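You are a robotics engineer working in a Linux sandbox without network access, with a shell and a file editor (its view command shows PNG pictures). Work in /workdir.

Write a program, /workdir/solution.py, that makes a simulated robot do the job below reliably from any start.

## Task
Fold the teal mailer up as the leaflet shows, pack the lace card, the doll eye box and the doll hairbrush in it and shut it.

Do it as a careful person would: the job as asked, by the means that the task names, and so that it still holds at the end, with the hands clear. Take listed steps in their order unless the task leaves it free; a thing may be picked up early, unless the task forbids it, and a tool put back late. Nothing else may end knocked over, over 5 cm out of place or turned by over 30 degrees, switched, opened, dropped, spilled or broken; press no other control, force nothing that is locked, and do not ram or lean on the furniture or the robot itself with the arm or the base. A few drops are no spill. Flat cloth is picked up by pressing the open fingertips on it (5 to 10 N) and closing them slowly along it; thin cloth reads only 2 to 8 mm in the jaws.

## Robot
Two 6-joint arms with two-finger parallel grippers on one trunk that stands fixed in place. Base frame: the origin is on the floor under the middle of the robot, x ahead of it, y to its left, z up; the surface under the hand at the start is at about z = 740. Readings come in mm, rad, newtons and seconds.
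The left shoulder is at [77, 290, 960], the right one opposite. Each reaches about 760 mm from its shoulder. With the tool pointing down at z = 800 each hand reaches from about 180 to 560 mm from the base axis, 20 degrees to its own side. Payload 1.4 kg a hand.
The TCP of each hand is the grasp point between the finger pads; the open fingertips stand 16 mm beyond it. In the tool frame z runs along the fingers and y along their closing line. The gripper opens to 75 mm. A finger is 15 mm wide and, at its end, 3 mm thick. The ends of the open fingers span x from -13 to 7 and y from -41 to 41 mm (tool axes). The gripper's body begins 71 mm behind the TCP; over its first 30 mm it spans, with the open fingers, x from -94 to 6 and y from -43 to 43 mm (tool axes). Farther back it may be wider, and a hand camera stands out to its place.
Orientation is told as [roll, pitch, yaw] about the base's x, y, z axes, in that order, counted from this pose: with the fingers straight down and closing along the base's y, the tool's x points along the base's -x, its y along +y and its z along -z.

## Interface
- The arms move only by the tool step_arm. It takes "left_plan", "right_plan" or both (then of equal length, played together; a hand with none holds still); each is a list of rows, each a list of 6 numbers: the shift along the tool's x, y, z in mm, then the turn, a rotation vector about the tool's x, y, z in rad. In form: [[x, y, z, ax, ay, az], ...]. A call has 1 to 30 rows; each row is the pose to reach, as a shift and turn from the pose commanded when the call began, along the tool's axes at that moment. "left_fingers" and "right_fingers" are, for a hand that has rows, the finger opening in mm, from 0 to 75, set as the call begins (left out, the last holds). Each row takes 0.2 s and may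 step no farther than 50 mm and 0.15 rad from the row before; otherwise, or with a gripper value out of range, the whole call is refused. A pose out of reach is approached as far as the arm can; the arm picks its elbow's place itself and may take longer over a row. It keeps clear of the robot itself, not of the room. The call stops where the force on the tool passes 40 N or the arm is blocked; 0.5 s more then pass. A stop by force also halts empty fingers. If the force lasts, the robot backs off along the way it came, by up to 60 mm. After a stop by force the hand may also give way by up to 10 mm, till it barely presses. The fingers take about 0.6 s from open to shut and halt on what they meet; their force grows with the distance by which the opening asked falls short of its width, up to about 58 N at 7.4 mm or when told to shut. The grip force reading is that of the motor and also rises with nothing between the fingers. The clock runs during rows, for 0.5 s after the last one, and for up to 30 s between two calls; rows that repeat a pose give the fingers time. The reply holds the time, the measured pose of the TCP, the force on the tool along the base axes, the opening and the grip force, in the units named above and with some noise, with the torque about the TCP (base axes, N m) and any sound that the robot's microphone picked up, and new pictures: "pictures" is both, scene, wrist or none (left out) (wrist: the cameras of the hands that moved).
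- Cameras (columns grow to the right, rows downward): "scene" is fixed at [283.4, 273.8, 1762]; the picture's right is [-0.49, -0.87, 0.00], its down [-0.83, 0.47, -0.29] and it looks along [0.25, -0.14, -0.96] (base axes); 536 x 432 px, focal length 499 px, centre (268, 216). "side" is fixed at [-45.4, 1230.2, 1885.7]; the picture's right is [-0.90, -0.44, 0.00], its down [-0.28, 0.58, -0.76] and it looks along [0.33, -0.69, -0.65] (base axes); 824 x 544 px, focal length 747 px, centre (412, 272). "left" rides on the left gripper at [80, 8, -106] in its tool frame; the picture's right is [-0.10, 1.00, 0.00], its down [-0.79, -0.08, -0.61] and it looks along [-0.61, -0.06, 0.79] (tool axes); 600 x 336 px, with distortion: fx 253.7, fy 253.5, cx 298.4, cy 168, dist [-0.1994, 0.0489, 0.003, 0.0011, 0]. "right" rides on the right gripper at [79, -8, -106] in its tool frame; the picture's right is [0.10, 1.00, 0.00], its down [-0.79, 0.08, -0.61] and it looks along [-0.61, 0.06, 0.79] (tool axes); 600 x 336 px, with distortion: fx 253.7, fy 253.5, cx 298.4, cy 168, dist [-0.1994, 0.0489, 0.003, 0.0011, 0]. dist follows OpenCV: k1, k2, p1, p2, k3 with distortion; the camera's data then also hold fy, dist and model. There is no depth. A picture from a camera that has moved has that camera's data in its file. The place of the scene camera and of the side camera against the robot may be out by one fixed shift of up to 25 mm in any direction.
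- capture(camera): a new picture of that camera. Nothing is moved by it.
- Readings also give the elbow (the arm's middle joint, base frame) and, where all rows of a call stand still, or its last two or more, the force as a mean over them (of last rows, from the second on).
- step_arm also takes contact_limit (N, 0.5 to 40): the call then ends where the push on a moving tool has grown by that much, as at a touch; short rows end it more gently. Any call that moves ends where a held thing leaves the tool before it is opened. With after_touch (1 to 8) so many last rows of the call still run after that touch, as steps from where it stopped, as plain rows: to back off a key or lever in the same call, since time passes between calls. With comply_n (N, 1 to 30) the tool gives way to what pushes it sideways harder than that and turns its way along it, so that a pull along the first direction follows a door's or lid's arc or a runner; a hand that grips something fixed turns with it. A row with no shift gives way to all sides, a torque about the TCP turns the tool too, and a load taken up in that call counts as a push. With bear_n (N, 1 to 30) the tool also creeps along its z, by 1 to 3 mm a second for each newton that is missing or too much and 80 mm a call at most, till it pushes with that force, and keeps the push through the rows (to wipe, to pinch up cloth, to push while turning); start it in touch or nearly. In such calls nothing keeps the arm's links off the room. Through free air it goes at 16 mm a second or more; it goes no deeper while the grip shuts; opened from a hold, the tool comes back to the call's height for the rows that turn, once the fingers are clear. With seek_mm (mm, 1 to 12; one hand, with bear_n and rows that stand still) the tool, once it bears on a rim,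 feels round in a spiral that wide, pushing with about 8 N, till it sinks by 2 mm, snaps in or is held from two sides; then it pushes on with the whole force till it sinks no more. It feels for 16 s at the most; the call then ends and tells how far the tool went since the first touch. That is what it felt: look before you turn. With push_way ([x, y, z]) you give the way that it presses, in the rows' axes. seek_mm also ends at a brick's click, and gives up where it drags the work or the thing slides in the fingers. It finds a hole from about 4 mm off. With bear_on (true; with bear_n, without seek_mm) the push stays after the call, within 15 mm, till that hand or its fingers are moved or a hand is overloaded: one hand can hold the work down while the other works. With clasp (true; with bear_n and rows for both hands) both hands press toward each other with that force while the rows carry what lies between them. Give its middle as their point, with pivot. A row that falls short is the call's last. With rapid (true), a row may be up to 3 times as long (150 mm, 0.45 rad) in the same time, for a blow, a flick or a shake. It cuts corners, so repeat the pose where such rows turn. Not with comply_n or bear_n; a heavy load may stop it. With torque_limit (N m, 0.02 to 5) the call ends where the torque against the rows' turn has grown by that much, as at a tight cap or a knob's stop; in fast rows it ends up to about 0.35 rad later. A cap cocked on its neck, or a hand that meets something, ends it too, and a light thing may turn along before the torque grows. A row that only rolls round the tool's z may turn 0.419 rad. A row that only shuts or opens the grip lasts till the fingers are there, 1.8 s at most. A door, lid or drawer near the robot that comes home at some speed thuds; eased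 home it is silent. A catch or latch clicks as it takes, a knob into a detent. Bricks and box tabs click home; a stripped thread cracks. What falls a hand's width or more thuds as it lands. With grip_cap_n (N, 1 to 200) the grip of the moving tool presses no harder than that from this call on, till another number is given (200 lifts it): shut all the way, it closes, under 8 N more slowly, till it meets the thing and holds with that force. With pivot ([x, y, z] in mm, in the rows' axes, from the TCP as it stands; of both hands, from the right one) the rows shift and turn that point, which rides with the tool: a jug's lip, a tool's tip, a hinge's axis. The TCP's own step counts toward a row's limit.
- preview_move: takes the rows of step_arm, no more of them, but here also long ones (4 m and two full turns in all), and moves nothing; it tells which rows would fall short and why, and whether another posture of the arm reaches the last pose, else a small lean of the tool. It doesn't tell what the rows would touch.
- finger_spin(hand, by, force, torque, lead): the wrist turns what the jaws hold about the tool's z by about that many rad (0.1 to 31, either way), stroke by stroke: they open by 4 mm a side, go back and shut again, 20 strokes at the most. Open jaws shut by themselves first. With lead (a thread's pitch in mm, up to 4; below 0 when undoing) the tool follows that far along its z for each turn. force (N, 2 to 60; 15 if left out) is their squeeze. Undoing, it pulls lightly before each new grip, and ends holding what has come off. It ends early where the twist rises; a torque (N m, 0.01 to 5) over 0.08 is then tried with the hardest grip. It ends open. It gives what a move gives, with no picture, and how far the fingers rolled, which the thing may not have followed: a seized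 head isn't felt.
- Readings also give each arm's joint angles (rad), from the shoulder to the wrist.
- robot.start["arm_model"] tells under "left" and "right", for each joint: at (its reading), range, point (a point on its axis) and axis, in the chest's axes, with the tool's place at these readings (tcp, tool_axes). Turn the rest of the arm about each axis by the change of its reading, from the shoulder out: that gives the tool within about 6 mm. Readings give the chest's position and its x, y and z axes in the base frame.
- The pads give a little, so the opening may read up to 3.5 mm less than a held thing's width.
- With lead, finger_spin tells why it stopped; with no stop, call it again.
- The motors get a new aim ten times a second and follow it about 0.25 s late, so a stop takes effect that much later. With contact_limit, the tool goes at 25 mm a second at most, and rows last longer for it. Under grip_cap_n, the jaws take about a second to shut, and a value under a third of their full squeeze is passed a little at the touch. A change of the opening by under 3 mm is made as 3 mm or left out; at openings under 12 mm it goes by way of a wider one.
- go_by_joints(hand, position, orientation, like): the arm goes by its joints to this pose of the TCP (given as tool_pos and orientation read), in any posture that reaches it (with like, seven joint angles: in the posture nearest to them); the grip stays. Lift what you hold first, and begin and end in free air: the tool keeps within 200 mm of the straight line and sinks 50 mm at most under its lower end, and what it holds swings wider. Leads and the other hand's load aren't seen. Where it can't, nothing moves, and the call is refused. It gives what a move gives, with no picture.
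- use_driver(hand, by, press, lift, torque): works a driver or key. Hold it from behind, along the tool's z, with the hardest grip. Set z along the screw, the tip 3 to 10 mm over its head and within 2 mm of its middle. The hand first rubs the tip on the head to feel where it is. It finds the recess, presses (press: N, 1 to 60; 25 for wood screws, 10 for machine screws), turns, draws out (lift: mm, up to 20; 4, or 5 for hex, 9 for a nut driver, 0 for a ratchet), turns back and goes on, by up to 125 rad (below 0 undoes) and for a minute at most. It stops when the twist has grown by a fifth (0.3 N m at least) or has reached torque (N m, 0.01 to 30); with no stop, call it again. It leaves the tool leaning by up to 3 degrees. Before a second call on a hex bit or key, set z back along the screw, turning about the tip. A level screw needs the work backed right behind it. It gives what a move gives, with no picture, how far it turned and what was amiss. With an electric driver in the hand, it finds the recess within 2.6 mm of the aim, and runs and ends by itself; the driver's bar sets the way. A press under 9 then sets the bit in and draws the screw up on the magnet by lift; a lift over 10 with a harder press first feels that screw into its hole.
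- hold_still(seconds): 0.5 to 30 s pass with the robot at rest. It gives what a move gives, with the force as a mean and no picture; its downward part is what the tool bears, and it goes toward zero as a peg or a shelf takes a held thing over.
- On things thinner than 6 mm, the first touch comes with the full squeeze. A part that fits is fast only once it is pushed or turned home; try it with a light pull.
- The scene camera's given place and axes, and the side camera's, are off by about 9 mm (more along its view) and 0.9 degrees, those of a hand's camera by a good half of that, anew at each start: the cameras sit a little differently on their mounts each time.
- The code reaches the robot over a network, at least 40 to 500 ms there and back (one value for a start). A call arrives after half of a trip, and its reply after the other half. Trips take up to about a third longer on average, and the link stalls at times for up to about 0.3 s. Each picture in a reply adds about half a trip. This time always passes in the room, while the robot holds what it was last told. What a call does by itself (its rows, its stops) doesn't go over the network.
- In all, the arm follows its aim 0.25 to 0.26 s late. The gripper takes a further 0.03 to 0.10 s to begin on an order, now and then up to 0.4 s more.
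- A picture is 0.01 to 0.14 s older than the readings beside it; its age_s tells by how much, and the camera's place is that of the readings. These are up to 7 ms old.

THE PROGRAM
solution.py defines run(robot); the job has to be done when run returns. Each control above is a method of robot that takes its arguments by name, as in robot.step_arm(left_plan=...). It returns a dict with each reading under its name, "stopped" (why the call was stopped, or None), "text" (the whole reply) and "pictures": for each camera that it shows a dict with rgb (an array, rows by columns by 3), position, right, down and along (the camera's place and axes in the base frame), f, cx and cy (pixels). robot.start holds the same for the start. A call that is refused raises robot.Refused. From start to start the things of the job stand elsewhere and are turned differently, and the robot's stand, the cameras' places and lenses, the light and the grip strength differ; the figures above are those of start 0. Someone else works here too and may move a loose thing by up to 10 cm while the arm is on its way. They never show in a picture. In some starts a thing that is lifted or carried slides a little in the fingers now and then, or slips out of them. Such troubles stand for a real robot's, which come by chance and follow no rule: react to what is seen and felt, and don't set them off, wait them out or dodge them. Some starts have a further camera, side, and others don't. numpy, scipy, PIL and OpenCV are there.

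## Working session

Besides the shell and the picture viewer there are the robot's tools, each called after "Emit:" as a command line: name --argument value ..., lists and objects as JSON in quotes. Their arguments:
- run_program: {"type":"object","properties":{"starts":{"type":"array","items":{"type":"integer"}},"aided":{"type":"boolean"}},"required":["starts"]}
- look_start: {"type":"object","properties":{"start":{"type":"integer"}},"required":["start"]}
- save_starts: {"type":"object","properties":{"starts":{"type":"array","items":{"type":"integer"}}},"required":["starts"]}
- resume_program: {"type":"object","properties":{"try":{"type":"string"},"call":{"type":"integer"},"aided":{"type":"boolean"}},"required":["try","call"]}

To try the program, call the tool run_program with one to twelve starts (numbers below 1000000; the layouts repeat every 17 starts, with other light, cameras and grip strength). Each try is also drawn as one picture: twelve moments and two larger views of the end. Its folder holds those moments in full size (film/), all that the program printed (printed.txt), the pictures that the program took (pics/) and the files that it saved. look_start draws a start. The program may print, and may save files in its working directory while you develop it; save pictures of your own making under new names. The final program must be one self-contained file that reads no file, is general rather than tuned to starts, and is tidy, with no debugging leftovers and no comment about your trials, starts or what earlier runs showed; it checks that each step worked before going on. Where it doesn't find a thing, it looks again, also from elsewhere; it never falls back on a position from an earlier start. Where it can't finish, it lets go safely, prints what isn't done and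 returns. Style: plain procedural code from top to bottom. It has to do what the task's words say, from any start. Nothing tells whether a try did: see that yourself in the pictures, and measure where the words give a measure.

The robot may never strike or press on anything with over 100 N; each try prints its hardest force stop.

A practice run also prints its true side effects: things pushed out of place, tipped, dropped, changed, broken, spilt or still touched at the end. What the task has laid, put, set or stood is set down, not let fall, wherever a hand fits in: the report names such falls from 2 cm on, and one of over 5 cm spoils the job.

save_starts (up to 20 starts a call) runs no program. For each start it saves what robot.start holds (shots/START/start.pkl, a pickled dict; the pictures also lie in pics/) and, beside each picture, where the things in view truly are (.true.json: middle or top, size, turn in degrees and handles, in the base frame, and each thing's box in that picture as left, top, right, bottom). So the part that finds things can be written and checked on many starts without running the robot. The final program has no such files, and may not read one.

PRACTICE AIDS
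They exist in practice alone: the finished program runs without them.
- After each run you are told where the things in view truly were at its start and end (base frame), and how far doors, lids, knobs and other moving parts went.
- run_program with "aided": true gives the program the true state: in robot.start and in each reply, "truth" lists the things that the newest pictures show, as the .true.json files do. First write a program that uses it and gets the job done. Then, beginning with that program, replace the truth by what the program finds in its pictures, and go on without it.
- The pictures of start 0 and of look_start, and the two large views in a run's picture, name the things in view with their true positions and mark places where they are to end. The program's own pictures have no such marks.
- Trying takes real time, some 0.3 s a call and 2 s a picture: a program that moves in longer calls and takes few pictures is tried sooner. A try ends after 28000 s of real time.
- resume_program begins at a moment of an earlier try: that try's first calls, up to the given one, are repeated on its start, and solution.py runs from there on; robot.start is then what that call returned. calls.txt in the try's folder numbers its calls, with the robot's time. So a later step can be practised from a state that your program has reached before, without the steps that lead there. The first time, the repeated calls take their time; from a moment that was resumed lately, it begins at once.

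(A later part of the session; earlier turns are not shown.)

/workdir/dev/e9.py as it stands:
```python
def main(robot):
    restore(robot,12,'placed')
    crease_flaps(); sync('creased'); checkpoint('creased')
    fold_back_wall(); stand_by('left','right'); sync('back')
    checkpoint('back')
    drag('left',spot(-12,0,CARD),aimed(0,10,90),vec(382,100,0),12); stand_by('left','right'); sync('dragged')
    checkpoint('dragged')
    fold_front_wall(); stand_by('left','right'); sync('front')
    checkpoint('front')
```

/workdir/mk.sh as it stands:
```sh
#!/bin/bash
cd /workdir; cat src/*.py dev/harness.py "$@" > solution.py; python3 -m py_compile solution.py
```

```bash
cd /workdir && cat src/d_vision.py src/d_vision2.py src/e_start.py src/f_hand.py
```

```text
# ---------------------------------------------------------------- seeing

# A finger's edges as its camera sees them (tool frame, y from the finger's inner face).
FINGER_CORNERS = vec([[9.32, 2.24, 8.31], [9.34, 7.37, -20.41], [9.78, 21.58, -48.43],
                      [10.83, -0.86, 12.37], [-2.44, -1.52, 10.53], [-43.19, 0.97, -34.16]])


def project(picture, camera, points):
    local = (np.asarray(points, float) - camera[:3, 3]) @ camera[:3, :3]
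    depth = np.maximum(local[..., 2], 1e-3)
    x, y = np.clip(local[..., 0] / depth, -9, 9), np.clip(local[..., 1] / depth, -9, 9)
    if "dist" in picture:
        k1, k2, p1, p2, k3 = picture["dist"]
        r = x * x + y * y
        grow = 1 + r * (k1 + r * (k2 + r * k3))
        x, y = x * grow + 2 * p1 * x * y + p2 * (r + 2 * x * x), y * grow + p1 * (r + 2 * y * y) + 2 * p2 * x * y
    return np.stack([picture["f"] * x + picture["cx"], picture.get("fy", picture["f"]) * y + picture["cy"]], -1)


def take_view(name):
    """A new picture, with what is known of its camera's place."""
    view = SimpleNamespace(name=name, picture=call("capture", camera=name)["pictures"][name])
    rgb = view.picture["rgb"].astype(np.float32)
    view.teal, view.bright = (rgb[..., 1] + rgb[..., 2]) / 2 - rgb[..., 0], rgb[..., 1]
    if name in HANDS:
        arm = S.arms[name]
        view.q, view.way, view.opening = arm.q.copy(), arm.way.copy(), S.reply[name + "_grip_width"]
        view.torques = weight_torques(arm, arm.q)
        view.camera = true_pose(name) @ true_mount(arm)
    else:
        view.camera = S.fixed_cameras.setdefault(name, camera_pose(view.picture))
    return view


def from_above(view, image, corner, size, z=TABLE, pitch=2.0):
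    """An image of the view laid on a level plane; its rows run along x and its columns along y from the corner."""
    x, y = np.meshgrid(*[corner[i] + np.arange(0, size[i], pitch) for i in (0, 1)], indexing="ij")
    pixels = project(view.picture, view.camera, np.stack([x, y, np.full_like(x, z)], -1)).astype(np.float32)
    return cv2.remap(image, pixels[..., 0], pixels[..., 1], cv2.INTER_LINEAR)


def profiles(image, pixels, normals, reach):
    offsets = np.arange(-reach - 5, reach + 5.01, 0.5)
    at = pixels[:, None] + offsets[None, :, None] * normals[:, None]
    return offsets, map_coordinates(image, [at[..., 1], at[..., 0]], order=1, cval=np.nan)


def step_place(offsets, values, best):
    """The middle of the fall in each profile around its sample number best + 10."""
    falls, rows, near = np.nan_to_num(values[:, :-2] - values[:, 2:]), np.arange(len(best)), np.arange(-4, 5)
    weights = np.clip(falls[rows[:, None], best[:, None] + 9 + near], 0, None)
    weights = np.clip(weights - 0.3 * weights.max(1, keepdims=True), 0, None)
    return offsets[best + 10] + 0.5 * (weights @ near) / (weights.sum(1) + 1e-9)


def picture_normals(view, camera, points, tangents, outward):
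    pixels = project(view.picture, camera, points)
    along = unit(project(view.picture, camera, points + 0.3 * tangents) - pixels)
    normals = np.c_[along[:, 1], -along[:, 0]]
    return pixels, normals * np.sign(((project(view.picture, camera, points + 0.3 * outward) - pixels) * normals).sum(1))[:, None]


def find_rims(view, camera, mailer, reach):
    """Where the mailer's silhouette lies in a picture, within reach pixels of where the model has it."""
    poses, eye = panel_poses(mailer), camera[:3, 3]
    stack = vec(list(poses.values()))[RIM_PANEL]
    R, origin = stack[:, :3, :3], stack[:, :3, 3]
    flat = RIM_POINT + UP * CARD * (((eye - origin) * R[:, :, 2]).sum(1) > CARD / 2)[:, None]
    points, outward = np.einsum("nij,nj->ni", R, flat) + origin, np.einsum("nij,nj->ni", R, RIM_NORMAL)
    tangents, sight = np.cross(outward, R[:, :, 2]), points - eye
    across = unit(np.cross(tangents, sight))
    across *= np.sign((across * outward).sum(1))[:, None]
    pixel = np.linalg.norm(sight, axis=1, keepdims=True) / view.picture["f"]
    keep = (ray_hits(poses, eye, points - 0.3 * outward).min(1) > 0.985) & (unit(sight) @ camera[:3, 2] > 0.47)
    keep &= abs((unit(sight) * R[:, :, 2]).sum(1)) > 0.12
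    for gap in (1.0, 3.5):
        keep &= np.isinf(ray_hits(poses, eye, points + across * pixel * gap).min(1))
    pixels, normals = picture_normals(view, camera, points[keep], tangents[keep], outward[keep])
    offsets, teal = profiles(view.teal, pixels, normals, reach)
    bright = np.nan_to_num(profiles(view.bright, pixels, normals, reach)[1])
    fall = np.nan_to_num(teal[:, :-4] - teal[:, 4:], nan=-1)[:, 8:-8]
    inner, outer = teal[:, 5:-15], teal[:, 20:]
    fall[~((bright[:, 20:] > 62) & (outer < 0.45 * inner) & (inner > 0.22 * bright[:, 5:-15]))] = -1
    best = (fall / (1 + (offsets[10:-10] / (2 * reach)) ** 2)).argmax(1)
    found = fall[np.arange(len(best)), best] > 9
    seen = pixels + step_place(offsets, teal, best)[:, None] * normals
    return SimpleNamespace(panel=RIM_PANEL[keep][found], flat=flat[keep][found], seen=seen[found], normals=normals[found],
                           expected=RIM_PANEL[keep])


def rim_misses(view, camera, poses, rims):
    stack = poses[rims.panel]
    points = np.einsum("nij,nj->ni", stack[:, :3, :3], rims.flat) + stack[:, :3, 3]
    return ((project(view.picture, camera, points) - rims.seen) * rims.normals).sum(1)


def fit_pose(pose, find, misses, spread, reaches):
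    """Refines a camera's pose by edges; gives it with the information (inverse covariance) that the edges hold."""
    x, information, good = np.zeros(6), np.zeros((6, 6)), 0
    for reach in reaches:
        edges = find(pose @ nudge(x), reach)
        if len(edges.seen) < 12:
            return pose, np.zeros((6, 6)), 0
        for _ in range(4):
            r, Jm = jacobian(lambda y: misses(pose @ nudge(y), edges), x, spread * 1e-3)
            weights = 1 / (1 + (r / (reach / 7)) ** 2) / (reach / 4) ** 2
            information = Jm.T @ (Jm * weights[:, None])
            x = x - np.linalg.solve(information + np.diag(spread ** -2.0), Jm.T @ (weights * r) + x / spread ** 2)
        good = int((abs(r) < 0.6).sum())
    return pose @ nudge(x), information, good


def locate_camera(view, mailer, spread, reaches):
    poses = vec(list(panel_poses(mailer).values()))
    return fit_pose(view.camera, lambda camera, reach: find_rims(view, camera, mailer, reach),
                    lambda camera, rims: rim_misses(view, camera, poses, rims), spread, reaches)


def find_fingers(view, mount, reach):
    """Where the fingers' edges lie in a hand's picture, within reach pixels of where this mount has them."""
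    lines = [(0, 1, 8, (0, 1, 0)), (1, 2, 8, (0, 1, 0)), (0, 3, 1, (0, 0, 1))]
    if view.opening > 20:
        lines += [(3, 4, 3, (0, -1, 0)), (4, 5, 8, (0, -1, 0))]
    rows = []
    for a, b, count, outward in lines:
        along = FINGER_CORNERS[b] - FINGER_CORNERS[a]
        for t in np.linspace(0, 1, count + 2)[1:-1]:
            rows += [vec([FINGER_CORNERS[a] + t * along + (0, view.opening / 2, 0), unit(along), outward]) * (1, s, 1) for s in (-1, 1)]
    points, tangents, outward = vec(rows).transpose(1, 0, 2)
    pixels, normals = picture_normals(view, mount, points, tangents, outward)
    offsets, bright = profiles(view.bright, pixels, normals, reach)
    level = np.log(np.nan_to_num(bright) + 25)
    rise = np.where(bright[:, 6:-14] < 75, (level[:, 4:] - level[:, :-4])[:, 8:-8], 0)
    best = rise.argmax(1)
    found = rise[np.arange(len(best)), best] > 0.3
    seen = pixels + step_place(offsets, -bright, best)[:, None] * normals
    return SimpleNamespace(points=points[found], seen=seen[found], normals=normals[found])


def locate_mount(view):
    arm = S.arms[view.name]
    return fit_pose(true_mount(arm), lambda mount, reach: find_fingers(view, mount, reach),
                    lambda mount, e: ((project(view.picture, mount, e.points) - e.seen) * e.normals).sum(1),
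                    ARM_SPREAD[24:], (20, 12, 6, 3, 3))


def search_blank(views):
    """The place (x, y, yaw) at which the flat blank best covers the teal on the table, and the share covered."""
    corner, size, pitch = vec(-150, -800), (1400, 1600), 5.0
    teal = sum(from_above(v, (v.teal > 0.25 * v.bright + 4).astype(np.float32), corner, size, pitch=pitch) for v in views)
    score, best = np.where(teal > 0.5, 1.0, -0.15).astype(np.float32), (-np.inf, None)
    for yaw in np.radians(np.arange(-180, 180, 3)):
        shape = np.zeros((141, 141), np.float32)
        for panel in PANELS.values():
            cells = (panel.outline @ turn([0, 0, yaw])[:2, :2].T / pitch + 70)[:, ::-1]
            cv2.fillPoly(shape, [np.round(cells).astype(np.int32)], 1.0)
        rim = cv2.dilate(shape, np.ones((9, 9))) - shape
        _, value, _, (column, row) = cv2.minMaxLoc(cv2.matchTemplate(score, shape - rim, cv2.TM_CCORR) / shape.sum())
        if value > best[0]:
            best = value, vec(*(corner + pitch * (vec(row, column) + 70)), yaw)
    return best[1], best[0]


# ---------------------------------------------------------------- calibrating

STAND_SPREAD = vec(6, 6, 15, 0.02, 0.02, 0.01)
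FIXED_SPREAD = vec(18, 18, 25, 0.016, 0.016, 0.016)
POSE_NOISE = vec(0.3, 0.3, 0.3, 0.0012, 0.0012, 0.0012)


def whitener(information, noise):
    """A matrix that scales a pose's miss to unit spread, given the edges' information and the model's own noise."""
    covariance = np.linalg.inv(information + np.diag((300 * noise) ** -2.0)) + np.diag(noise ** 2)
    return np.linalg.cholesky(np.linalg.inv(covariance)).T


def add_sighting(view, wide):
    """Keeps where a hand's camera stood against the flat blank and against its own fingers."""
    spread = vec(12, 12, 12, 0.04, 0.04, 0.04) if wide else vec(5, 5, 5, 0.015, 0.015, 0.015)
    camera, information, good = locate_camera(view, S.mailer, spread, (36, 24, 14, 8, 4, 3, 3) if wide else (16, 8, 4, 3, 3))
    mount, mount_information, mount_good = locate_mount(view)
    if good < 60:
        return False
    S.sightings.append(SimpleNamespace(
        hand=view.name, q=view.q, way=view.way, torques=view.torques, stay=len(S.stays) - 1,
        camera=inverse(on_table(*S.mailer.place)) @ camera, white=whitener(information, POSE_NOISE),
        mount=mount, mount_white=whitener(mount_information * (mount_good > 20), 5 * POSE_NOISE)))
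    return True


def calibrate():
    """Fits both arms' errors, the stand's and the blank's places to all sightings so far."""
    def misses(x, sighting):
        arm = S.arms[sighting.hand]
        errors, stand, place = x[:30], x[30:36], x[36:]
        mount = arm.mount @ nudge(errors[24:])
        tool = base_pose(arm, errors, stand) @ forward(arm, link_angles(errors, sighting.q, sighting.way, sighting.torques))[0]
        return np.r_[sighting.white @ twist_of(inverse(on_table(*place) @ sighting.camera) @ tool @ mount),
                     sighting.mount_white @ twist_of(inverse(sighting.mount) @ mount)]

    x = np.r_[S.arms["left"].errors, S.arms["right"].errors, S.stand, np.ravel(S.stays)]
    guess = np.r_[ARM_GUESS, ARM_GUESS, np.zeros(6), np.ravel(S.stays)]
    spread = np.r_[ARM_SPREAD, ARM_SPREAD, STAND_SPREAD, [40, 40, 0.2] * len(S.stays)]
    for _ in range(3):
        normal, slope, sizes = np.diag(spread ** -2.0), (x - guess) / spread ** 2, []
        for sighting in S.sightings:
            used = np.r_[30 * HANDS.index(sighting.hand) + np.arange(30), 60:66, 66 + 3 * sighting.stay + np.arange(3)]
            r, Jm = jacobian(lambda y: misses(y, sighting), x[used], spread[used] * 1e-3)
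            weights = np.repeat([1 / (1 + (part ** 2).sum() / 40) for part in (r[:6], r[6:])], 6)
            normal[np.ix_(used, used)] += Jm.T @ (Jm * weights[:, None])
            slope[used] += Jm.T @ (weights * r)
            sizes.append((np.linalg.norm(r[:6]), np.linalg.norm(r[6:])))
        x = x - np.linalg.solve(normal, slope)
    S.arms["left"].errors, S.arms["right"].errors, S.stand = x[:30], x[30:60], x[60:66]
    S.stays = list(x[66:].reshape(-1, 3))
    S.mailer.place = S.stays[-1].copy()
    return vec(sizes)


# ---------------------------------------------------------------- following the mailer

VIEW_SPREAD = {True: vec(0.6, 0.6, 0.6, 0.002, 0.002, 0.002), False: vec(1.5, 1.5, 1.5, 0.0015, 0.0015, 0.0015)}


def fit_mailer(views, shift, folds, reaches):
    """Fits the mailer's place (off by about shift mm) and these folds (name: degrees of doubt) to its silhouette."""
    names, count = list(folds), 3 + len(folds)
    guess = np.r_[S.mailer.place, [S.mailer.angles[n] for n in names], np.zeros(6 * len(views))]
    spread = np.r_[shift, shift, shift / 150, list(folds.values()), np.ravel([VIEW_SPREAD[v.name in HANDS] for v in views])]

    def shaped(x):
        return SimpleNamespace(place=x[:3], angles={**S.mailer.angles, **dict(zip(names, x[3:count]))})

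    x = guess.copy()
    for reach in reaches:
        rims = [find_rims(v, v.camera @ nudge(x[count + 6 * i:][:6]), shaped(x), reach) for i, v in enumerate(views)]
        for _ in range(3):
            steps = spread * 1e-3
            poses = [vec(list(panel_poses(shaped(x + np.eye(len(x))[k] * steps[k] * (k < count))).values())) for k in range(count + 1)]
            normal, slope, good = np.diag(spread ** -2.0), (x - guess) / spread ** 2, np.zeros(len(PANELS))
            for i, (view, edges) in enumerate(zip(views, rims)):
                own = np.arange(6) + count + 6 * i
                r, camera_part = jacobian(lambda y: rim_misses(view, view.camera @ nudge(y), poses[-1], edges), x[own], steps[own])
                camera = view.camera @ nudge(x[own])
                Jm = np.column_stack([(rim_misses(view, camera, poses[k], edges) - r) / steps[k] for k in range(count)] + [camera_part])
                weights, used = 1 / (1 + (r / (reach / 7)) ** 2) / (reach / 3) ** 2, np.r_[:count, own]
                normal[np.ix_(used, used)] += Jm.T @ (Jm * weights[:, None])
                slope[used] += Jm.T @ (weights * r)
                good += np.bincount(edges.panel[abs(r) < 1], minlength=len(PANELS))
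            x = x - np.linalg.solve(normal, slope)
    S.mailer = shaped(x)
    return dict(zip(PANELS, good)), np.sqrt(np.diag(np.linalg.inv(normal)))[:count]
# ---------------------------------------------------------------- getting ready

PARKED = {hand: frame(turn([0, 0, 0.5 * s]) @ DOWN, [230, 430 * s, 1020]) for hand, s in SIDES.items()}


def begin(robot):
    S.robot, S.reply, S.stand = robot, robot.start, np.zeros(6)
    S.arms = {hand: make_arm(robot.start, hand) for hand in HANDS}
    S.fixed_cameras, S.sightings, S.stays, S.obstacles = {}, [], [], []
    for hand in HANDS:
        here = read_pose(robot.start, hand)
        jump(hand, frame(here[:3, :3], [*here[:2, 3], max(here[2, 3], 1000)]))
        follow(hand, [PARKED[hand]], step=45)


def viewpoints(hand, count, seed):
    """Varied poses of a hand from which its camera sees much of the blank, in a short order."""
    arm, random, chosen = S.arms[hand], np.random.default_rng(seed), []
    middle = apply(on_table(*S.mailer.place), [40, 0, 0])
    for _ in range(300 * count):
        place = middle + random.uniform((-130, -200, 70), (60, 200, 190))
        heading = np.arctan2(*(place - arm.points[0])[1::-1])
        R = turn([0, 0, heading + random.uniform(-1.6, 1.6)]) @ turn([*random.uniform(-0.6, 0.6, 2), 0]) @ DOWN
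        pose = frame(R, place)
        eye, sight = apply(pose, [80, 0, -106]), R @ vec(-0.4, 0, 0.9)
        if sight[2] > -0.65 or np.linalg.norm(eye + sight * (TABLE - eye[2]) / sight[2] - middle) > 110:
            continue
        if min(eye[0], place[0]) < 210 or place[0] > 560:
            continue
        q, miss = motor_angles(hand, pose, arm.q)
        if miss < 0.5 and min((q - arm.limits[:, 0]).min(), (arm.limits[:, 1] - q).min()) > 0.15:
            chosen.append((q, pose))
        if len(chosen) == count:
            break
    return sorted(chosen, key=lambda c: c[0][5])


def swing(hand, q, fingers=None):
    """Moves by the joints to these motor angles."""
    arm = S.arms[hand]
    n = int(np.ceil(max(abs(q - arm.q) / vec(0.08, 0.08, 0.08, 0.12, 0.12, 0.14)))) + 1
    send({hand: [arm.q + (q - arm.q) * min(i / n, 1) for i in range(1, n + 3)]}, {hand: fingers})
    arm.goal = true_pose(hand)


def learn_arm(hand, count, seed=0):
    """Looks at the flat blank from many poses and calibrates the arm by it."""
    for number, (q, _) in enumerate(viewpoints(hand, count, seed)):
        swing(hand, q, fingers=75 * (number % 2))
        call("hold_still", seconds=0.5)
        known = sum(s.hand == hand for s in S.sightings)
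        if add_sighting(take_view(hand), wide=known < 4) and known in (0, 1, 3):
            calibrate()
    return calibrate()


# ---------------------------------------------------------------- keeping clear

def make_hand_balls():
    """Balls that fill the hand (tool frame): middle, radius and the sign with which each follows the opening."""
    balls = []
    for z, back, thick in ((14, -7.5, 3.3), (6, -10, 4), (-4, -17, 5), (-15, -27, 7), (-28, -39, 11), (-44, -55, 19), (-62, -90, 20)):
        for x in np.linspace(back + thick / 2, 8 - thick / 2, 2 + int((8 - back) / max(thick, 9))):
            balls += [(x, s * thick / 2, z, thick / 2, s) for s in (-1, 1)]
    balls += [(x, y, -86, 16, 0) for x in np.linspace(-80, -8, 4) for y in np.linspace(-31, 31, 4)]
    balls += [(-44, 0, z, 32, 0) for z in (-115, -140, -166)] + [(-82, 0, -112, 16, 0)]
    balls += [(x, 0, z, 8, 0) for x, z in ((0, -120), (20, -119), (40, -118), (60, -117))] + [(88, 0, -113, 22, 0)]
    return vec(balls)


HAND_BALLS = make_hand_balls()
FINGERTIP = HAND_BALLS[:, 2] > -10
PLATFORM = (vec(-300, -430, 815), vec(150, 430, 892))


def make_panel_sides():
    """For each panel, the lines (normal, distance) around it."""
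    sides = np.zeros((len(PANELS), 8, 3))
    for number, panel in enumerate(PANELS.values()):
        hull = cv2.convexHull(panel.outline.astype(np.float32))[:, 0].astype(float)
        normals = unit(np.roll(hull, -1, 0) - hull)[:, ::-1] * (1, -1)
        sides[number] = np.c_[normals, (normals * hull).sum(1)][np.arange(8) % len(hull)]
    return sides


PANEL_SIDES = make_panel_sides()


def arm_balls(hand, q, opening):
    """The middles and radii of balls that fill a hand and its arm at these motor angles."""
    arm = S.arms[hand]
    M, axes, points = forward(arm, link_angles(arm.errors, q, 0, weight_torques(arm, q)))
    middles = apply(M, HAND_BALLS[:, :3] + np.outer(HAND_BALLS[:, 4], (0, opening / 2, 0)))
    along = unit(points[3] - points[2])
    over = np.cross(along, axes[2])
    bend = points[2] + 60 * (0.97 * over + 0.24 * along) * np.sign(np.dot(over, points[2] - points[1]) + 1e-9)
    links = [(points[4] + 25 * axes[4], 38), (points[3], 38), ((points[3] + points[4]) / 2, 36), (points[2], 50)]
    links += [(bend + t * (points[3] - bend), 36) for t in np.linspace(0, 0.8, 5)]
    links += [(points[1] + t * (points[2] - points[1]), 45) for t in (0.3, 0.55, 0.8)]
    middles = np.vstack([middles, [p for p, _ in links]])
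    return apply(base_pose(arm, arm.errors, S.stand), middles), np.r_[HAND_BALLS[:, 3], [r for _, r in links]]


def panel_gaps(poses, middles, radii):
    """The gap between each panel and each ball."""
    local = np.einsum("pji,pnj->pni", poses[:, :3, :3], middles - poses[:, None, :3, 3])
    beside = (np.einsum("pki,pni->pnk", PANEL_SIDES[..., :2], local[..., :2]) - PANEL_SIDES[:, None, :, 2]).max(2)
    return np.hypot(np.maximum(beside, 0), np.maximum(abs(local[..., 2] - CARD / 2) - CARD / 2, 0)) - radii


def box_gaps(box, middles, radii):
    return np.linalg.norm(middles - np.clip(middles, *box), axis=1) - radii


def guarded_balls(hand, aim):
    """Balls along an arm's commanded pose, as large as the robot keeps clear of its other arm."""
    M, _, points = forward(S.arms[hand], aim)
    middles = np.vstack([np.linspace(points[2], points[3], 7), np.linspace(points[3], points[4], 3)[1:],
                         np.linspace(points[5], apply(M, [-44, 0, -100]), 2)])
    return middles, np.r_[[66] * 7, [48] * 4]


def balls_gap(a, b):
    return (cdist(a[0], b[0]) - a[1][:, None] - b[1]).min()


def other(hand):
    return HANDS[1 - HANDS.index(hand)]


def surroundings(hand):
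    """A function that tells how much room a hand and its arm have at given motor angles and opening."""
    poses, mate = vec(list(panel_poses(S.mailer).values())), S.arms[other(hand)]
    mate_balls, mate_guard = arm_balls(other(hand), mate.q, mate.opening), guarded_balls(other(hand), mate.aim)

    def room(q, opening):
        middles, radii = arm_balls(hand, q, opening)
        gaps = [(middles[:, 2] - TABLE - radii).min(), panel_gaps(poses, middles, radii).min(),
                balls_gap((middles, radii), mate_balls) - 10, balls_gap(guarded_balls(hand, q), mate_guard) + 10,
                box_gaps(PLATFORM, middles[:-3], radii[:-3]).min() - 15]
        return min(gaps + [box_gaps(box, middles, radii).min() for box in S.obstacles])
    return room


def joint_line(a, b):
    count = int(np.ceil(max(abs(b - a) / vec(0.07, 0.07, 0.08, 0.12, 0.12, 0.14)))) + 1
    return list(np.linspace(a, b, count + 1)[1:])


def posture(hand, pose):
    """The motor angles for a true pose, or None where it is out of reach."""
    arm = S.arms[hand]
    heading = arm.axes[0, 2] * np.arctan2(*(apply(pose, [-44, 0, -166]) - arm.points[0])[1::-1])
    for seed in (arm.q, *[vec(heading, 0.5, 1.6, 0.6, 1.57, roll) for roll in (0, 1.5, -1.5)]):
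        q, miss = motor_angles(hand, pose, seed)
        if miss < 1:
            return q
    return None


def travel(hand, pose, fingers=None):
    """Takes a hand through free air to a true pose, by a detour where the direct way is too tight."""
    arm, room, random = S.arms[hand], surroundings(hand), np.random.default_rng(0)
    opening, end = arm.opening if fingers is None else fingers, posture(hand, pose)
    if end is None:
        raise Trouble(f"the {hand} hand cannot reach {pose[:3, 3].round()}")
    widest, ends = max(opening, arm.opening), [(arm.q, true_pose(hand)), (end, pose)]
    slack = [(q, room(q, widest)) for q, _ in ends]

    def is_clear(a, b):
        return all(room(q, widest) > min([22] + [gap - 2 + 25 * abs(q - e).max() for e, gap in slack]) for q in joint_line(a, b))

    def stop_near(q, at):
        shift = random.normal(0, 40, 3) + (UP - at[:3, 2]) * random.uniform(0, 120)
        return motor_angles(hand, frame(at[:3, :3], at[:3, 3] + shift), q)[0]

    stops, links = [arm.q, end], np.zeros((2, 2))
    links[0, 1] = is_clear(arm.q, end) * (1e-3 + np.linalg.norm(end - arm.q))
    for attempt in range(150):
        lengths, previous = dijkstra(links, directed=False, indices=0, return_predecessors=True)
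        if np.isfinite(lengths[1]):
            break
        stop = stop_near(*ends[attempt % 2])
        if attempt % 5 == 4:
            stop = stop + (motor_angles(hand, PARKED[hand], arm.q)[0] - stop) * random.uniform(0.3, 1, 6)
        if room(stop, widest) > 22:
            links = np.pad(links, (0, 1))
            for i in np.argsort([np.linalg.norm(s - stop) for s in stops])[:6].tolist() + [0, 1]:
                links[i, -1] = links[i, -1] or is_clear(stops[i], stop) * np.linalg.norm(stops[i] - stop)
            stops.append(stop)
    else:
        raise Trouble(f"the {hand} hand finds no free way to {pose[:3, 3].round()}")
    aims, at = [], 1
    while at:
        aims, at = joint_line(stops[previous[at]], stops[at]) + aims, previous[at]
    way = np.sign(end - ([arm.q] + aims)[-2])
    arm.goal, arm.push, arm.extra = pose, np.zeros(3), np.zeros(3)
    return send({hand: aims + [end + way * (FRICTION + arm.errors[12:18])] * 2}, {hand: fingers})


# ---------------------------------------------------------------- placing the fingertips

def attitude(pointing, camera_side):
    """The tool's axes for fingers that point one way, with the hand's camera (tool x) toward another."""
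    z = unit(pointing)
    x = unit(camera_side - z * np.dot(camera_side, z))
    return vec([x, np.cross(z, x), z]).T


def leaning(way, degrees):
    """Pointing down, and by so many degrees along a level way."""
    return unit(way) * np.sin(np.radians(degrees)) - UP * np.cos(np.radians(degrees))


def tip_at(R, point, tip=TIP):
    return frame(R, vec(point) - R @ tip)
```

```bash
cd /workdir && ./mk.sh dev/e9.py && cat dev/show.py dev/lg.py && cat dev/off.py
```

```text
import sys; sys.path.insert(0,'/workdir/dev')
from util import *
if __name__=='__main__':
    # show.py run cols scale crop(x0,y0,x1,y1|-) n | lo-hi[:cam] ...
    V=load(sys.argv[1])['views']; cols=int(sys.argv[2]); sc=float(sys.argv[3]); crop=sys.argv[4]; ims=[]
    for a in sys.argv[5:]:
        r=a.split(':'); lo,hi=map(int,(r[0].split('-')*2)[:2])
        for v in V:
            if lo<=v.n<=hi and (len(r)<2 or v.name in r[1]):
                im=v.picture['rgb']
                if v.name in('left','right'): im=im[::-1,::-1]
                if crop!='-': x0,y0,x1,y1=map(int,crop.split(',')); im=im[y0:y1,x0:x1]
                im=cv2.resize(im,None,fx=sc,fy=sc,interpolation=cv2.INTER_CUBIC if sc>1 else cv2.INTER_AREA); im=(255*(im/255)**.8).astype(np.uint8)
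                cv2.putText(im,f'{v.n} {v.name}',(3,14),0,.5,(255,255,0),1); ims.append(im)
    wr('a',grid(ims,cols))
# lg.py run hand lo hi : tip (mailer frame at end), goal error, force
exec(open('/workdir/dev/off.py').read())
L=load(sys.argv[1]); h=sys.argv[2]; lo,hi=int(sys.argv[3]),int(sys.argv[4])
for e in L['log']:
    if lo<=e['n']<=hi and e['name']!='capture':
        t=apply(e['true'][h],TIP); g=apply(e['goal'][h],TIP); r=e['r']
        print(e['n'],'%.0fs'%r['time_s'],'tip',t-[0,0,740],'err',t-g,'rot %.1f'%np.degrees(np.linalg.norm(rotvec_of(e['true'][h][:3,:3].T@e['goal'][h][:3,:3]))),'F',r[h+'_contact_force'],'w',r[h+'_grip_width'],'aim-q',((e['aim'][h]-e['q'][h])*1000).round().astype(int),r['stopped'] or '')
        if len(sys.argv)>5: print(r['text'][:int(sys.argv[5])])
# offline access to the program's code
import sys; sys.path.insert(0,'/workdir/dev')
from util import load,wr,grid,proj,rect
import pickle,glob,copy,time
for _f in sorted(glob.glob('/workdir/src/*.py')): exec(compile(open(_f).read(),_f,'exec'))
np.set_printoptions(precision=1, suppress=True, linewidth=200)
def nominal():
    d=pickle.load(open('/workdir/shots/0/start.pkl','rb'))
    S.stand=np.zeros(6); S.arms={h:make_arm(d,h) for h in HANDS}; S.obstacles=[]; S.reply=d
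    for h in HANDS: S.arms[h].q=posture(h,PARKED[h]); S.arms[h].goal=PARKED[h]
def check(hand,pose,opening,angles=None,label='',skip=(),mate=None):
    """prints reach margin and clearances of a pose"""
    if angles: S.mailer.angles.update(angles)
    arm=S.arms[hand]; q=posture(hand,pose)
    if q is None: print(label,'UNREACHABLE',pose[:3,3],pose[:3,2]*10); return None
    arm.q=q; arm.opening=opening; m,r=arm_balls(hand,q,opening); n=len(HAND_BALLS); body=np.r_[~FINGERTIP,np.ones(len(r)-n,bool)]
    g=panel_gaps(vec(list(panel_poses(S.mailer).values())),m[body],r[body]).min(1); names=list(PANELS)
    o=[i for i in np.argsort(g) if names[i] not in skip][:2]
    mm,mr=arm_balls(other(hand),S.arms[other(hand)].q,S.arms[other(hand)].opening)
    mg=np.minimum(q-arm.limits[:,0],arm.limits[:,1]-q)
    print(label,'q',np.degrees(q).round().astype(int),'lim %d'%np.degrees(mg.min()),'table %d'%(m[body,2]-r[body]-TABLE).min(),'plat %d'%box_gaps(PLATFORM,m[:-3],r[:-3]).min(),'mate %d'%(cdist(m,mm)-r[:,None]-mr).min(),' '.join('%s %d'%(names[i],g[i]) for i in o),'ymin %d'%(m[:n+3,1]-r[:n+3]).min() if hand=='right' else '')
    return q
def held(name,angles,point,pointing,side):
    m=SimpleNamespace(place=S.mailer.place,angles={**S.mailer.angles,**angles})
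    return panel_poses(m)[name]@frame(attitude(vec(pointing),vec(side)),point)
def stats(hand,pose,opening):
    arm=S.arms[hand]; q=posture(hand,pose)
    if q is None: return None
    m,r=arm_balls(hand,q,opening); n=len(HAND_BALLS); body=np.r_[HAND_BALLS[:,2]<-35,np.ones(len(r)-n,bool)]
    return np.degrees(np.minimum(q-arm.limits[:,0],arm.limits[:,1]-q).min()),(m[body,2]-r[body]-TABLE).min(),box_gaps(PLATFORM,m[:-3],r[:-3]).min()
def search(LB,spots,idx,n=3,hand='right',heads=range(30,121,15),leans=(25,38,50,57)):
  for u,v in spots:
    res=[]
    for hd in heads:
     for lean in leans:
      for c in range(0,360,30):
        pose=resting(aimed(hd,lean,c),spot(u,v,CARD)); st=stats(hand,pose,0)
        if st is None or st[0]<15 or st[1]<12 or st[2]<35: continue
        m,r=arm_balls(hand,posture(hand,pose),0); keep=np.r_[~FINGERTIP,np.ones(len(r)-len(FINGERTIP),bool)]
        g=min(panel_gaps(P,m[keep],r[keep])[idx].min() for P,_ in LB); g2=min((cdist(m,lm)-r[:,None]-lr).min() for _,(lm,lr) in LB)
        res.append((int(min(g,g2-5)),u,v,hd,lean,c,np.round(st),int(g),int(g2)))
    res.sort(key=lambda r:-r[0]); [print(r) for r in res[:n]]
def shot(hand,pose,op=0): return (vec(list(panel_poses(S.mailer).values())),arm_balls(hand,posture(hand,pose),op))
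def gaps(shots,skip={}):
    """shots: list of (angles, {hand:(pose,opening)}); returns dict of worst gaps"""
    out={}
    def put(k,v): out[k]=min(out.get(k,999),v)
    names=list(PANELS)
    for ang,hands in shots:
        P=vec(list(panel_poses(SimpleNamespace(place=S.mailer.place,angles={**S.mailer.angles,**ang})).values())); B={}
        G={}
        for h,(pose,op,*push) in hands.items():
            arm=S.arms[h]; key=(h,pose.tobytes(),op)
            if key not in CACHE:
                q=posture(h,pose); CACHE[key]=None if q is None else (q,arm_balls(h,q,op))
                if q is not None: arm.q=q
            if CACHE[key] is None: put(h+' reach',-99); continue
            q,(m,r)=CACHE[key]; B[h]=(m,r); n=len(HAND_BALLS); aim=q
            if push:
                M,ax,pt=forward(arm,q); aim=q+np.cross(ax,apply(M,TIP)-pt)@push[0]/1000/STIFFNESS
                ma,ra=arm_balls(h,aim,op); put(h+' plat aim',box_gaps(PLATFORM,ma[:-3],ra[:-3]).min()-20); put(h+' lim aim',np.degrees(np.minimum(aim-arm.limits[:,0],arm.limits[:,1]-aim).min())+5)
            G[h]=guarded_balls(h,aim)
            put(h+' lim',np.degrees(np.minimum(q-arm.limits[:,0],arm.limits[:,1]-q).min()))
            body=np.r_[HAND_BALLS[:,2]<-35,np.ones(len(r)-n,bool)]
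            put(h+' table',(m[body,2]-r[body]-TABLE).min()); put(h+' plat',box_gaps(PLATFORM,m[:-3],r[:-3]).min()-20)
            g=panel_gaps(P,m,r)
            for i,nm in enumerate(names): put(h+':'+nm,(g[i][body].min()+5 if nm in skip.get(h,()) else g[i].min()))
        if len(B)==2: put('guard',balls_gap(G['left'],G['right'])+5); put('mate',(cdist(B['left'][0],B['right'][0])-B['left'][1][:,None]-B['right'][1]).min())
    return out
CACHE={}
def worst(g,n=5): return ' '.join('%s %d;'%(k,v) for k,v in sorted(g.items(),key=lambda kv:kv[1])[:n])
def climb(f,x,step,n=300,seed=0,lo=None,hi=None):
    rnd=np.random.default_rng(seed); x=vec(x); step=vec(step)
    def sc(x):
        v=vec(list(f(x).values())); return -4*np.log(np.exp(-np.clip(v,-99,200)/4).sum())
    b=sc(x)
    for i in range(n):
        y=x+step*rnd.normal(size=len(x))*(rnd.random(len(x))<.4)*(1-.7*i/n)
        if lo is not None: y=np.clip(y,lo,hi)
        s=sc(y)
        if s>b: x,b=y,s
    CACHE.clear(); return x,b
```

Emit:
resume_program --try "012_start5" --call 102 --aided true

```text
start 5: the program ran to its end; ended at 451 s after 181 calls; force stops 0; side effects: none; picture: runs/032_start5/film.png
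truly, at the start (base frame, mm): teal mailer middle [386.0, 19.0, 741.0], turned -92.0 degrees; lace card middle [515.0, -240.0, 748.0], turned 31.0 degrees; teal mailer inside top [390.0, 19.0, 743.0], turned -92.0 degrees; doll eye box middle [673.0, -175.0, 748.0], turned -64.0 degrees; doll hairbrush middle [595.0, -211.0, 748.0], turned -94.0 degrees; teal mailer front wall middle [288.0, 23.0, 741.0], turned to 0.0 degrees (shut 90.0, open 0.0); teal mailer left front ear middle [293.0, 145.0, 741.0], turned to -0.0 degrees (shut 90.0, open 0.0); teal mailer right front ear middle [285.0, -100.0, 741.0], turned to -0.0 degrees (shut 90.0, open 0.0); teal mailer left outer wall middle [391.0, 154.0, 741.0], turned to 0.0 degrees (shut 90.0, open 0.0); teal mailer right outer wall middle [381.0, -116.0, 741.0], turned to -0.0 degrees (shut 90.0, open 0.0); teal mailer left wall top middle [392.0, 194.0, 741.0], turned to 0.0 degrees (shut 90.0, open 0.0); pinned hair strip middle [335.0, -358.0, 756.0], turned 180.0 degrees; teal mailer back wall middle [484.0, 15.0, 741.0], turned to -0.0 degrees (shut 90.0, open 0.0); pinned hair strip middle [335.0, -646.0, 756.0], turned 0.0 degrees; teal mailer right wall top middle [379.0, -156.0, 741.0], turned to 0.0 degrees (shut 90.0, open 0.0); teal mailer left inner wall middle [393.0, 233.0, 741.0], turned to 0.0 degrees (shut 90.0, open 0.0)
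truly, at the end (base frame, mm): teal mailer middle [379.0, 94.0, 741.0], turned -89.0 degrees; lace card middle [515.0, -240.0, 748.0], turned 31.0 degrees; teal mailer inside top [383.0, 95.0, 743.0], turned -89.0 degrees; doll eye box middle [673.0, -175.0, 748.0], turned -64.0 degrees; doll hairbrush middle [595.0, -211.0, 748.0], turned -94.0 degrees; teal mailer left lid wing middle [453.0, 207.0, 874.0], turned to 27.2 degrees (shut 90.0, open 0.0); teal mailer right lid wing middle [470.0, -18.0, 872.0], turned to 0.0 degrees (shut 90.0, open 0.0); teal mailer left front ear middle [308.0, 216.0, 776.0], turned to -0.5 degrees (shut 90.0, open 0.0); teal mailer right front ear middle [310.0, -30.0, 776.0], turned to -5.9 degrees (shut 90.0, open 0.0); teal mailer left inner wall middle [374.0, 306.0, 755.0], turned to 22.0 degrees (shut 90.0, open 0.0); teal mailer right back ear middle [454.0, -26.0, 775.0], turned to -7.2 degrees (shut 90.0, open 0.0); teal mailer left back ear middle [448.0, 218.0, 775.0], turned to -7.2 degrees (shut 90.0, open 0.0); teal mailer right inner wall middle [383.0, -118.0, 751.0], turned to 15.7 degrees (shut 90.0, open 0.0); teal mailer left wall top middle [375.0, 269.0, 742.0], turned to -0.6 degrees (shut 90.0, open 0.0); teal mailer right wall top middle [382.0, -80.0, 742.0], turned to -1.0 degrees (shut 90.0, open 0.0); teal mailer right outer wall middle [381.0, -41.0, 742.0], turned to 0.1 degrees (shut 90.0, open 0.0)
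truly, parts that move: teal mailer front wall turns from 90 (shut) to 0 (open) degrees: 0 at the start, 0 to 143.7 on the way, 79.3 at the end; teal mailer left front ear turns from 90 (shut) to 0 (open) degrees: -0 at the start, -13.7 to 1.4 on the way, -0.5 at the end; teal mailer right front ear turns from 90 (shut) to 0 (open) degrees: -0 at the start, -19.2 to -0 on the way, -5.9 at the end; teal mailer left outer wall turns from 90 (shut) to 0 (open) degrees: 0 at the start, -0.1 to 0.1 on the way, 0.1 at the end; teal mailer right outer wall turns from 90 (shut) to 0 (open) degrees: -0 at the start, -0.1 to 0.2 on the way, 0.1 at the end; teal mailer left wall top turns from 90 (shut) to 0 (open) degrees: 0 at the start, -0.7 to 3.6 on the way, -0.6 at the end; teal mailer back wall turns from 90 (shut) to 0 (open) degrees: -0 at the start, -0.1 to 146 on the way, 77.7 at the end; teal mailer right wall top turns from 90 (shut) to 0 (open) degrees: 0 at the start, -1.8 to 2.5 on the way, -1 at the end
 Linner=22 F [ 3 -1  0] [-1 -2 14]
lifted push [-1.2 -1.8 -0.2] x [-0.3 -0.6 -0.4] tip [ 29.4  93.9 120.6] lag [ 1.5  2.1 -2.6] [185] [369.0, 96.0, 741.0] -2 t0 back=106 front=16 Linner=22 Lwing=29 lid=4 F [ 5  1 -1] [-1 -2 14]
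lifted [189] [369.0, 96.0, 741.0] -2 t0 back=45 front=16 Linner=22 Lwing=27 F [-5 -2  2] [-1 -1 14]
   fit [366.1 100. ] -1.8 125 [0.7 0.6]
120 push [-0.5 -2.  -1.8] x [ 0.5 -1.  -0.9] tip [32.3 71.1 79.4] lag [1.7 0.9 2.2] [202] [369.0, 96.0, 741.0] -2 t0 back=118 front=16 Linner=22 Lwing=27 lid=2 F [3 2 0] [-1 -1 14]
144 push [-0.4 -1.  -6.4] x [ 0.5 -1.  -1.7] tip [-0.6 73.6 55.6] lag [-1.9 -1.5  1.5] [210] [360.0, 97.0, 741.0] 1 t0 back=138 front=16 LBear=-3 Linner=22 Lwing=27 lid=2 F [3 0 5] [-4 -2 -1]
11 push [ -0.5   0.  -11. ] x [ 0.5 -1.  -1.7] tip [-1.5 75.5 49.7] lag [ 0.8 -1.9  5.9] [212] [358.0, 97.0, 741.0] 2 t0 back=140 front=16 LBear=-8 Linner=22 Lwing=27 F [ 0 -2  9] [-4  0 -2]
13 push [ -0.6   0.  -13. ] x [ 0.5 -1.  -1.7] tip [-3.3 75.9 46. ] lag [ 1.8 -0.4  3.7] [214] [358.0, 97.0, 741.0] 2 t0 back=143 front=16 LBear=-13 Linner=22 Lwing=27 F [-1 -3 13] [-4 -1 -1]
15 push [ -0.7   0.  -15. ] x [ 0.5 -1.  -1.7] tip [-5.9 75.7 42.6] lag [2.6 0.1 3.4] [216] [358.0, 97.0, 741.0] 2 t0 back=146 front=16 LBear=-20 Linner=22 Lwing=27 F [ 3  0 17] [-2 -1 -2]
back [229] [352.0, 93.0, 741.0] 3 t0 LBear=-7 Linner=22 Lwing=27 RBear=-7 Rinner=16 F [2 1 1] [4 2 1]
   fit [348.1  96.6] 3.5 392 [0.5 0.5]
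CHECKPOINT back call 230 t 358.5
dragged [241] [377.0, 95.0, 741.0] 2 t0 LBear=-7 Linner=22 Lwing=27 RBear=-7 Rinner=16 F [-4 -1 -1] [-4 -2 -2]
   fit [373.1  98.3] 1.7 381 [0.5 0.5]
CHECKPOINT dragged call 242 t 386.3
holder push [ -0.  -0. -13.] x [0. 0. 0.] tip [29.  40.5  1.9] lag [4.  1.7 4.4] [246] [377.0, 95.0, 741.0] 2 t0 back=78 front=16 LBear=-7 Linner=22 Lwing=27 RBear=-7 F [-3 -1 -1] [-1  0 15]
rubbed push [ 4.1 -0.9 -0.9] x [ 0.  -1.   2.3] tip [-64.6  59.4  60.9] lag [-4.1  0.5 -3.4] [262] [378.0, 94.0, 741.0] 1 t0 back=78 front=88 LBear=-7 Linner=22 Lwing=27 RBear=-7 F [-2  2  5] [-1 -1 17]
150 push [  8.3   0.2 -12.4] x [-1.  -0.5  1.5] tip [-18.2  61.3  34.3] lag [ 3.9 -1.2  0.6] [273] [379.0, 94.0, 741.0] 1 t0 back=78 front=144 LBear=-7 LFear=-14 Linner=22 Lwing=27 RBear=-7 RFear=-19 F [-15   2  21] [ 1  0 14]
front [282] [379.0, 94.0, 741.0] 1 t0 LBear=-7 Linner=22 Lwing=27 RBear=-7 RFear=-6 Rinner=16 F [-3 -1 -2] [-5 -1 -1]
   fit [375.5  98.1] 1.4 373 [0.5 0.5]
CHECKPOINT front call 283 t 451.2
real 131 cpu 7
```

```bash
cd /workdir && cat tmp/d9.py && python3 dev/show.py 32 2 1 - 280-283
```

```text
exec(open('/workdir/dev/off.py').read())
nominal(); S.mailer=make_mailer(378,100,0); S.mailer.angles.update({'left wing':27,'back':77,'front':79,'left inner':21,'right inner':16})
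def set_ears(a):
    for k in FOLDS:
        if 'ear' in k: S.mailer.angles[k]=a
def ear(x,side,wall,H=None,done={},r=15):
    s=SIDES[side]; mate=other(side)
    h0,l0,c0,h1,l1,c1=x; name=f'{side} {wall} ear'; shots=[]; g=1 if wall=='back' else -1
    for a in (-25,20,60,100,135,165):
        t=np.clip(a/165,0,1); R=aimed(s*(h0+(h1-h0)*t),l0+(l1-l0)*t,s*(c0+(c1-c0)*t)); M=panel_at(name,a)
        hands={side:(tip_at(R,apply(M,(g*(61.5+r),s*136.5,-4))),0,M[:3,2]*2)}
        if H is not None: hands[mate]=(H,0,-12*UP)
        shots.append(({**done,name:max(a,-8)+8},hands))
    return gaps(shots,{side:['floor',name,side+' outer',side+' top'],mate:['floor']})
def merge(*gs):
    o={}
    for g in gs:
        for k,v in g.items(): o[k]=min(o.get(k,999),v)
    return o
def sidewall(side,H=None,done={},**k):
    shots=[]
    for pose,op,M,ang in side_steps(side,**k)[::2]:
        hands={side:(pose,op,M[:3,2]*3)}
        if H is not None: hands[other(side)]=(H,0,-12*UP)
        shots.append(({**done,**ang},hands))
    return gaps(shots,{side:['floor']+[side+n for n in(' outer',' top',' inner',' front ear',' back ear')],other(side):['floor']})
```

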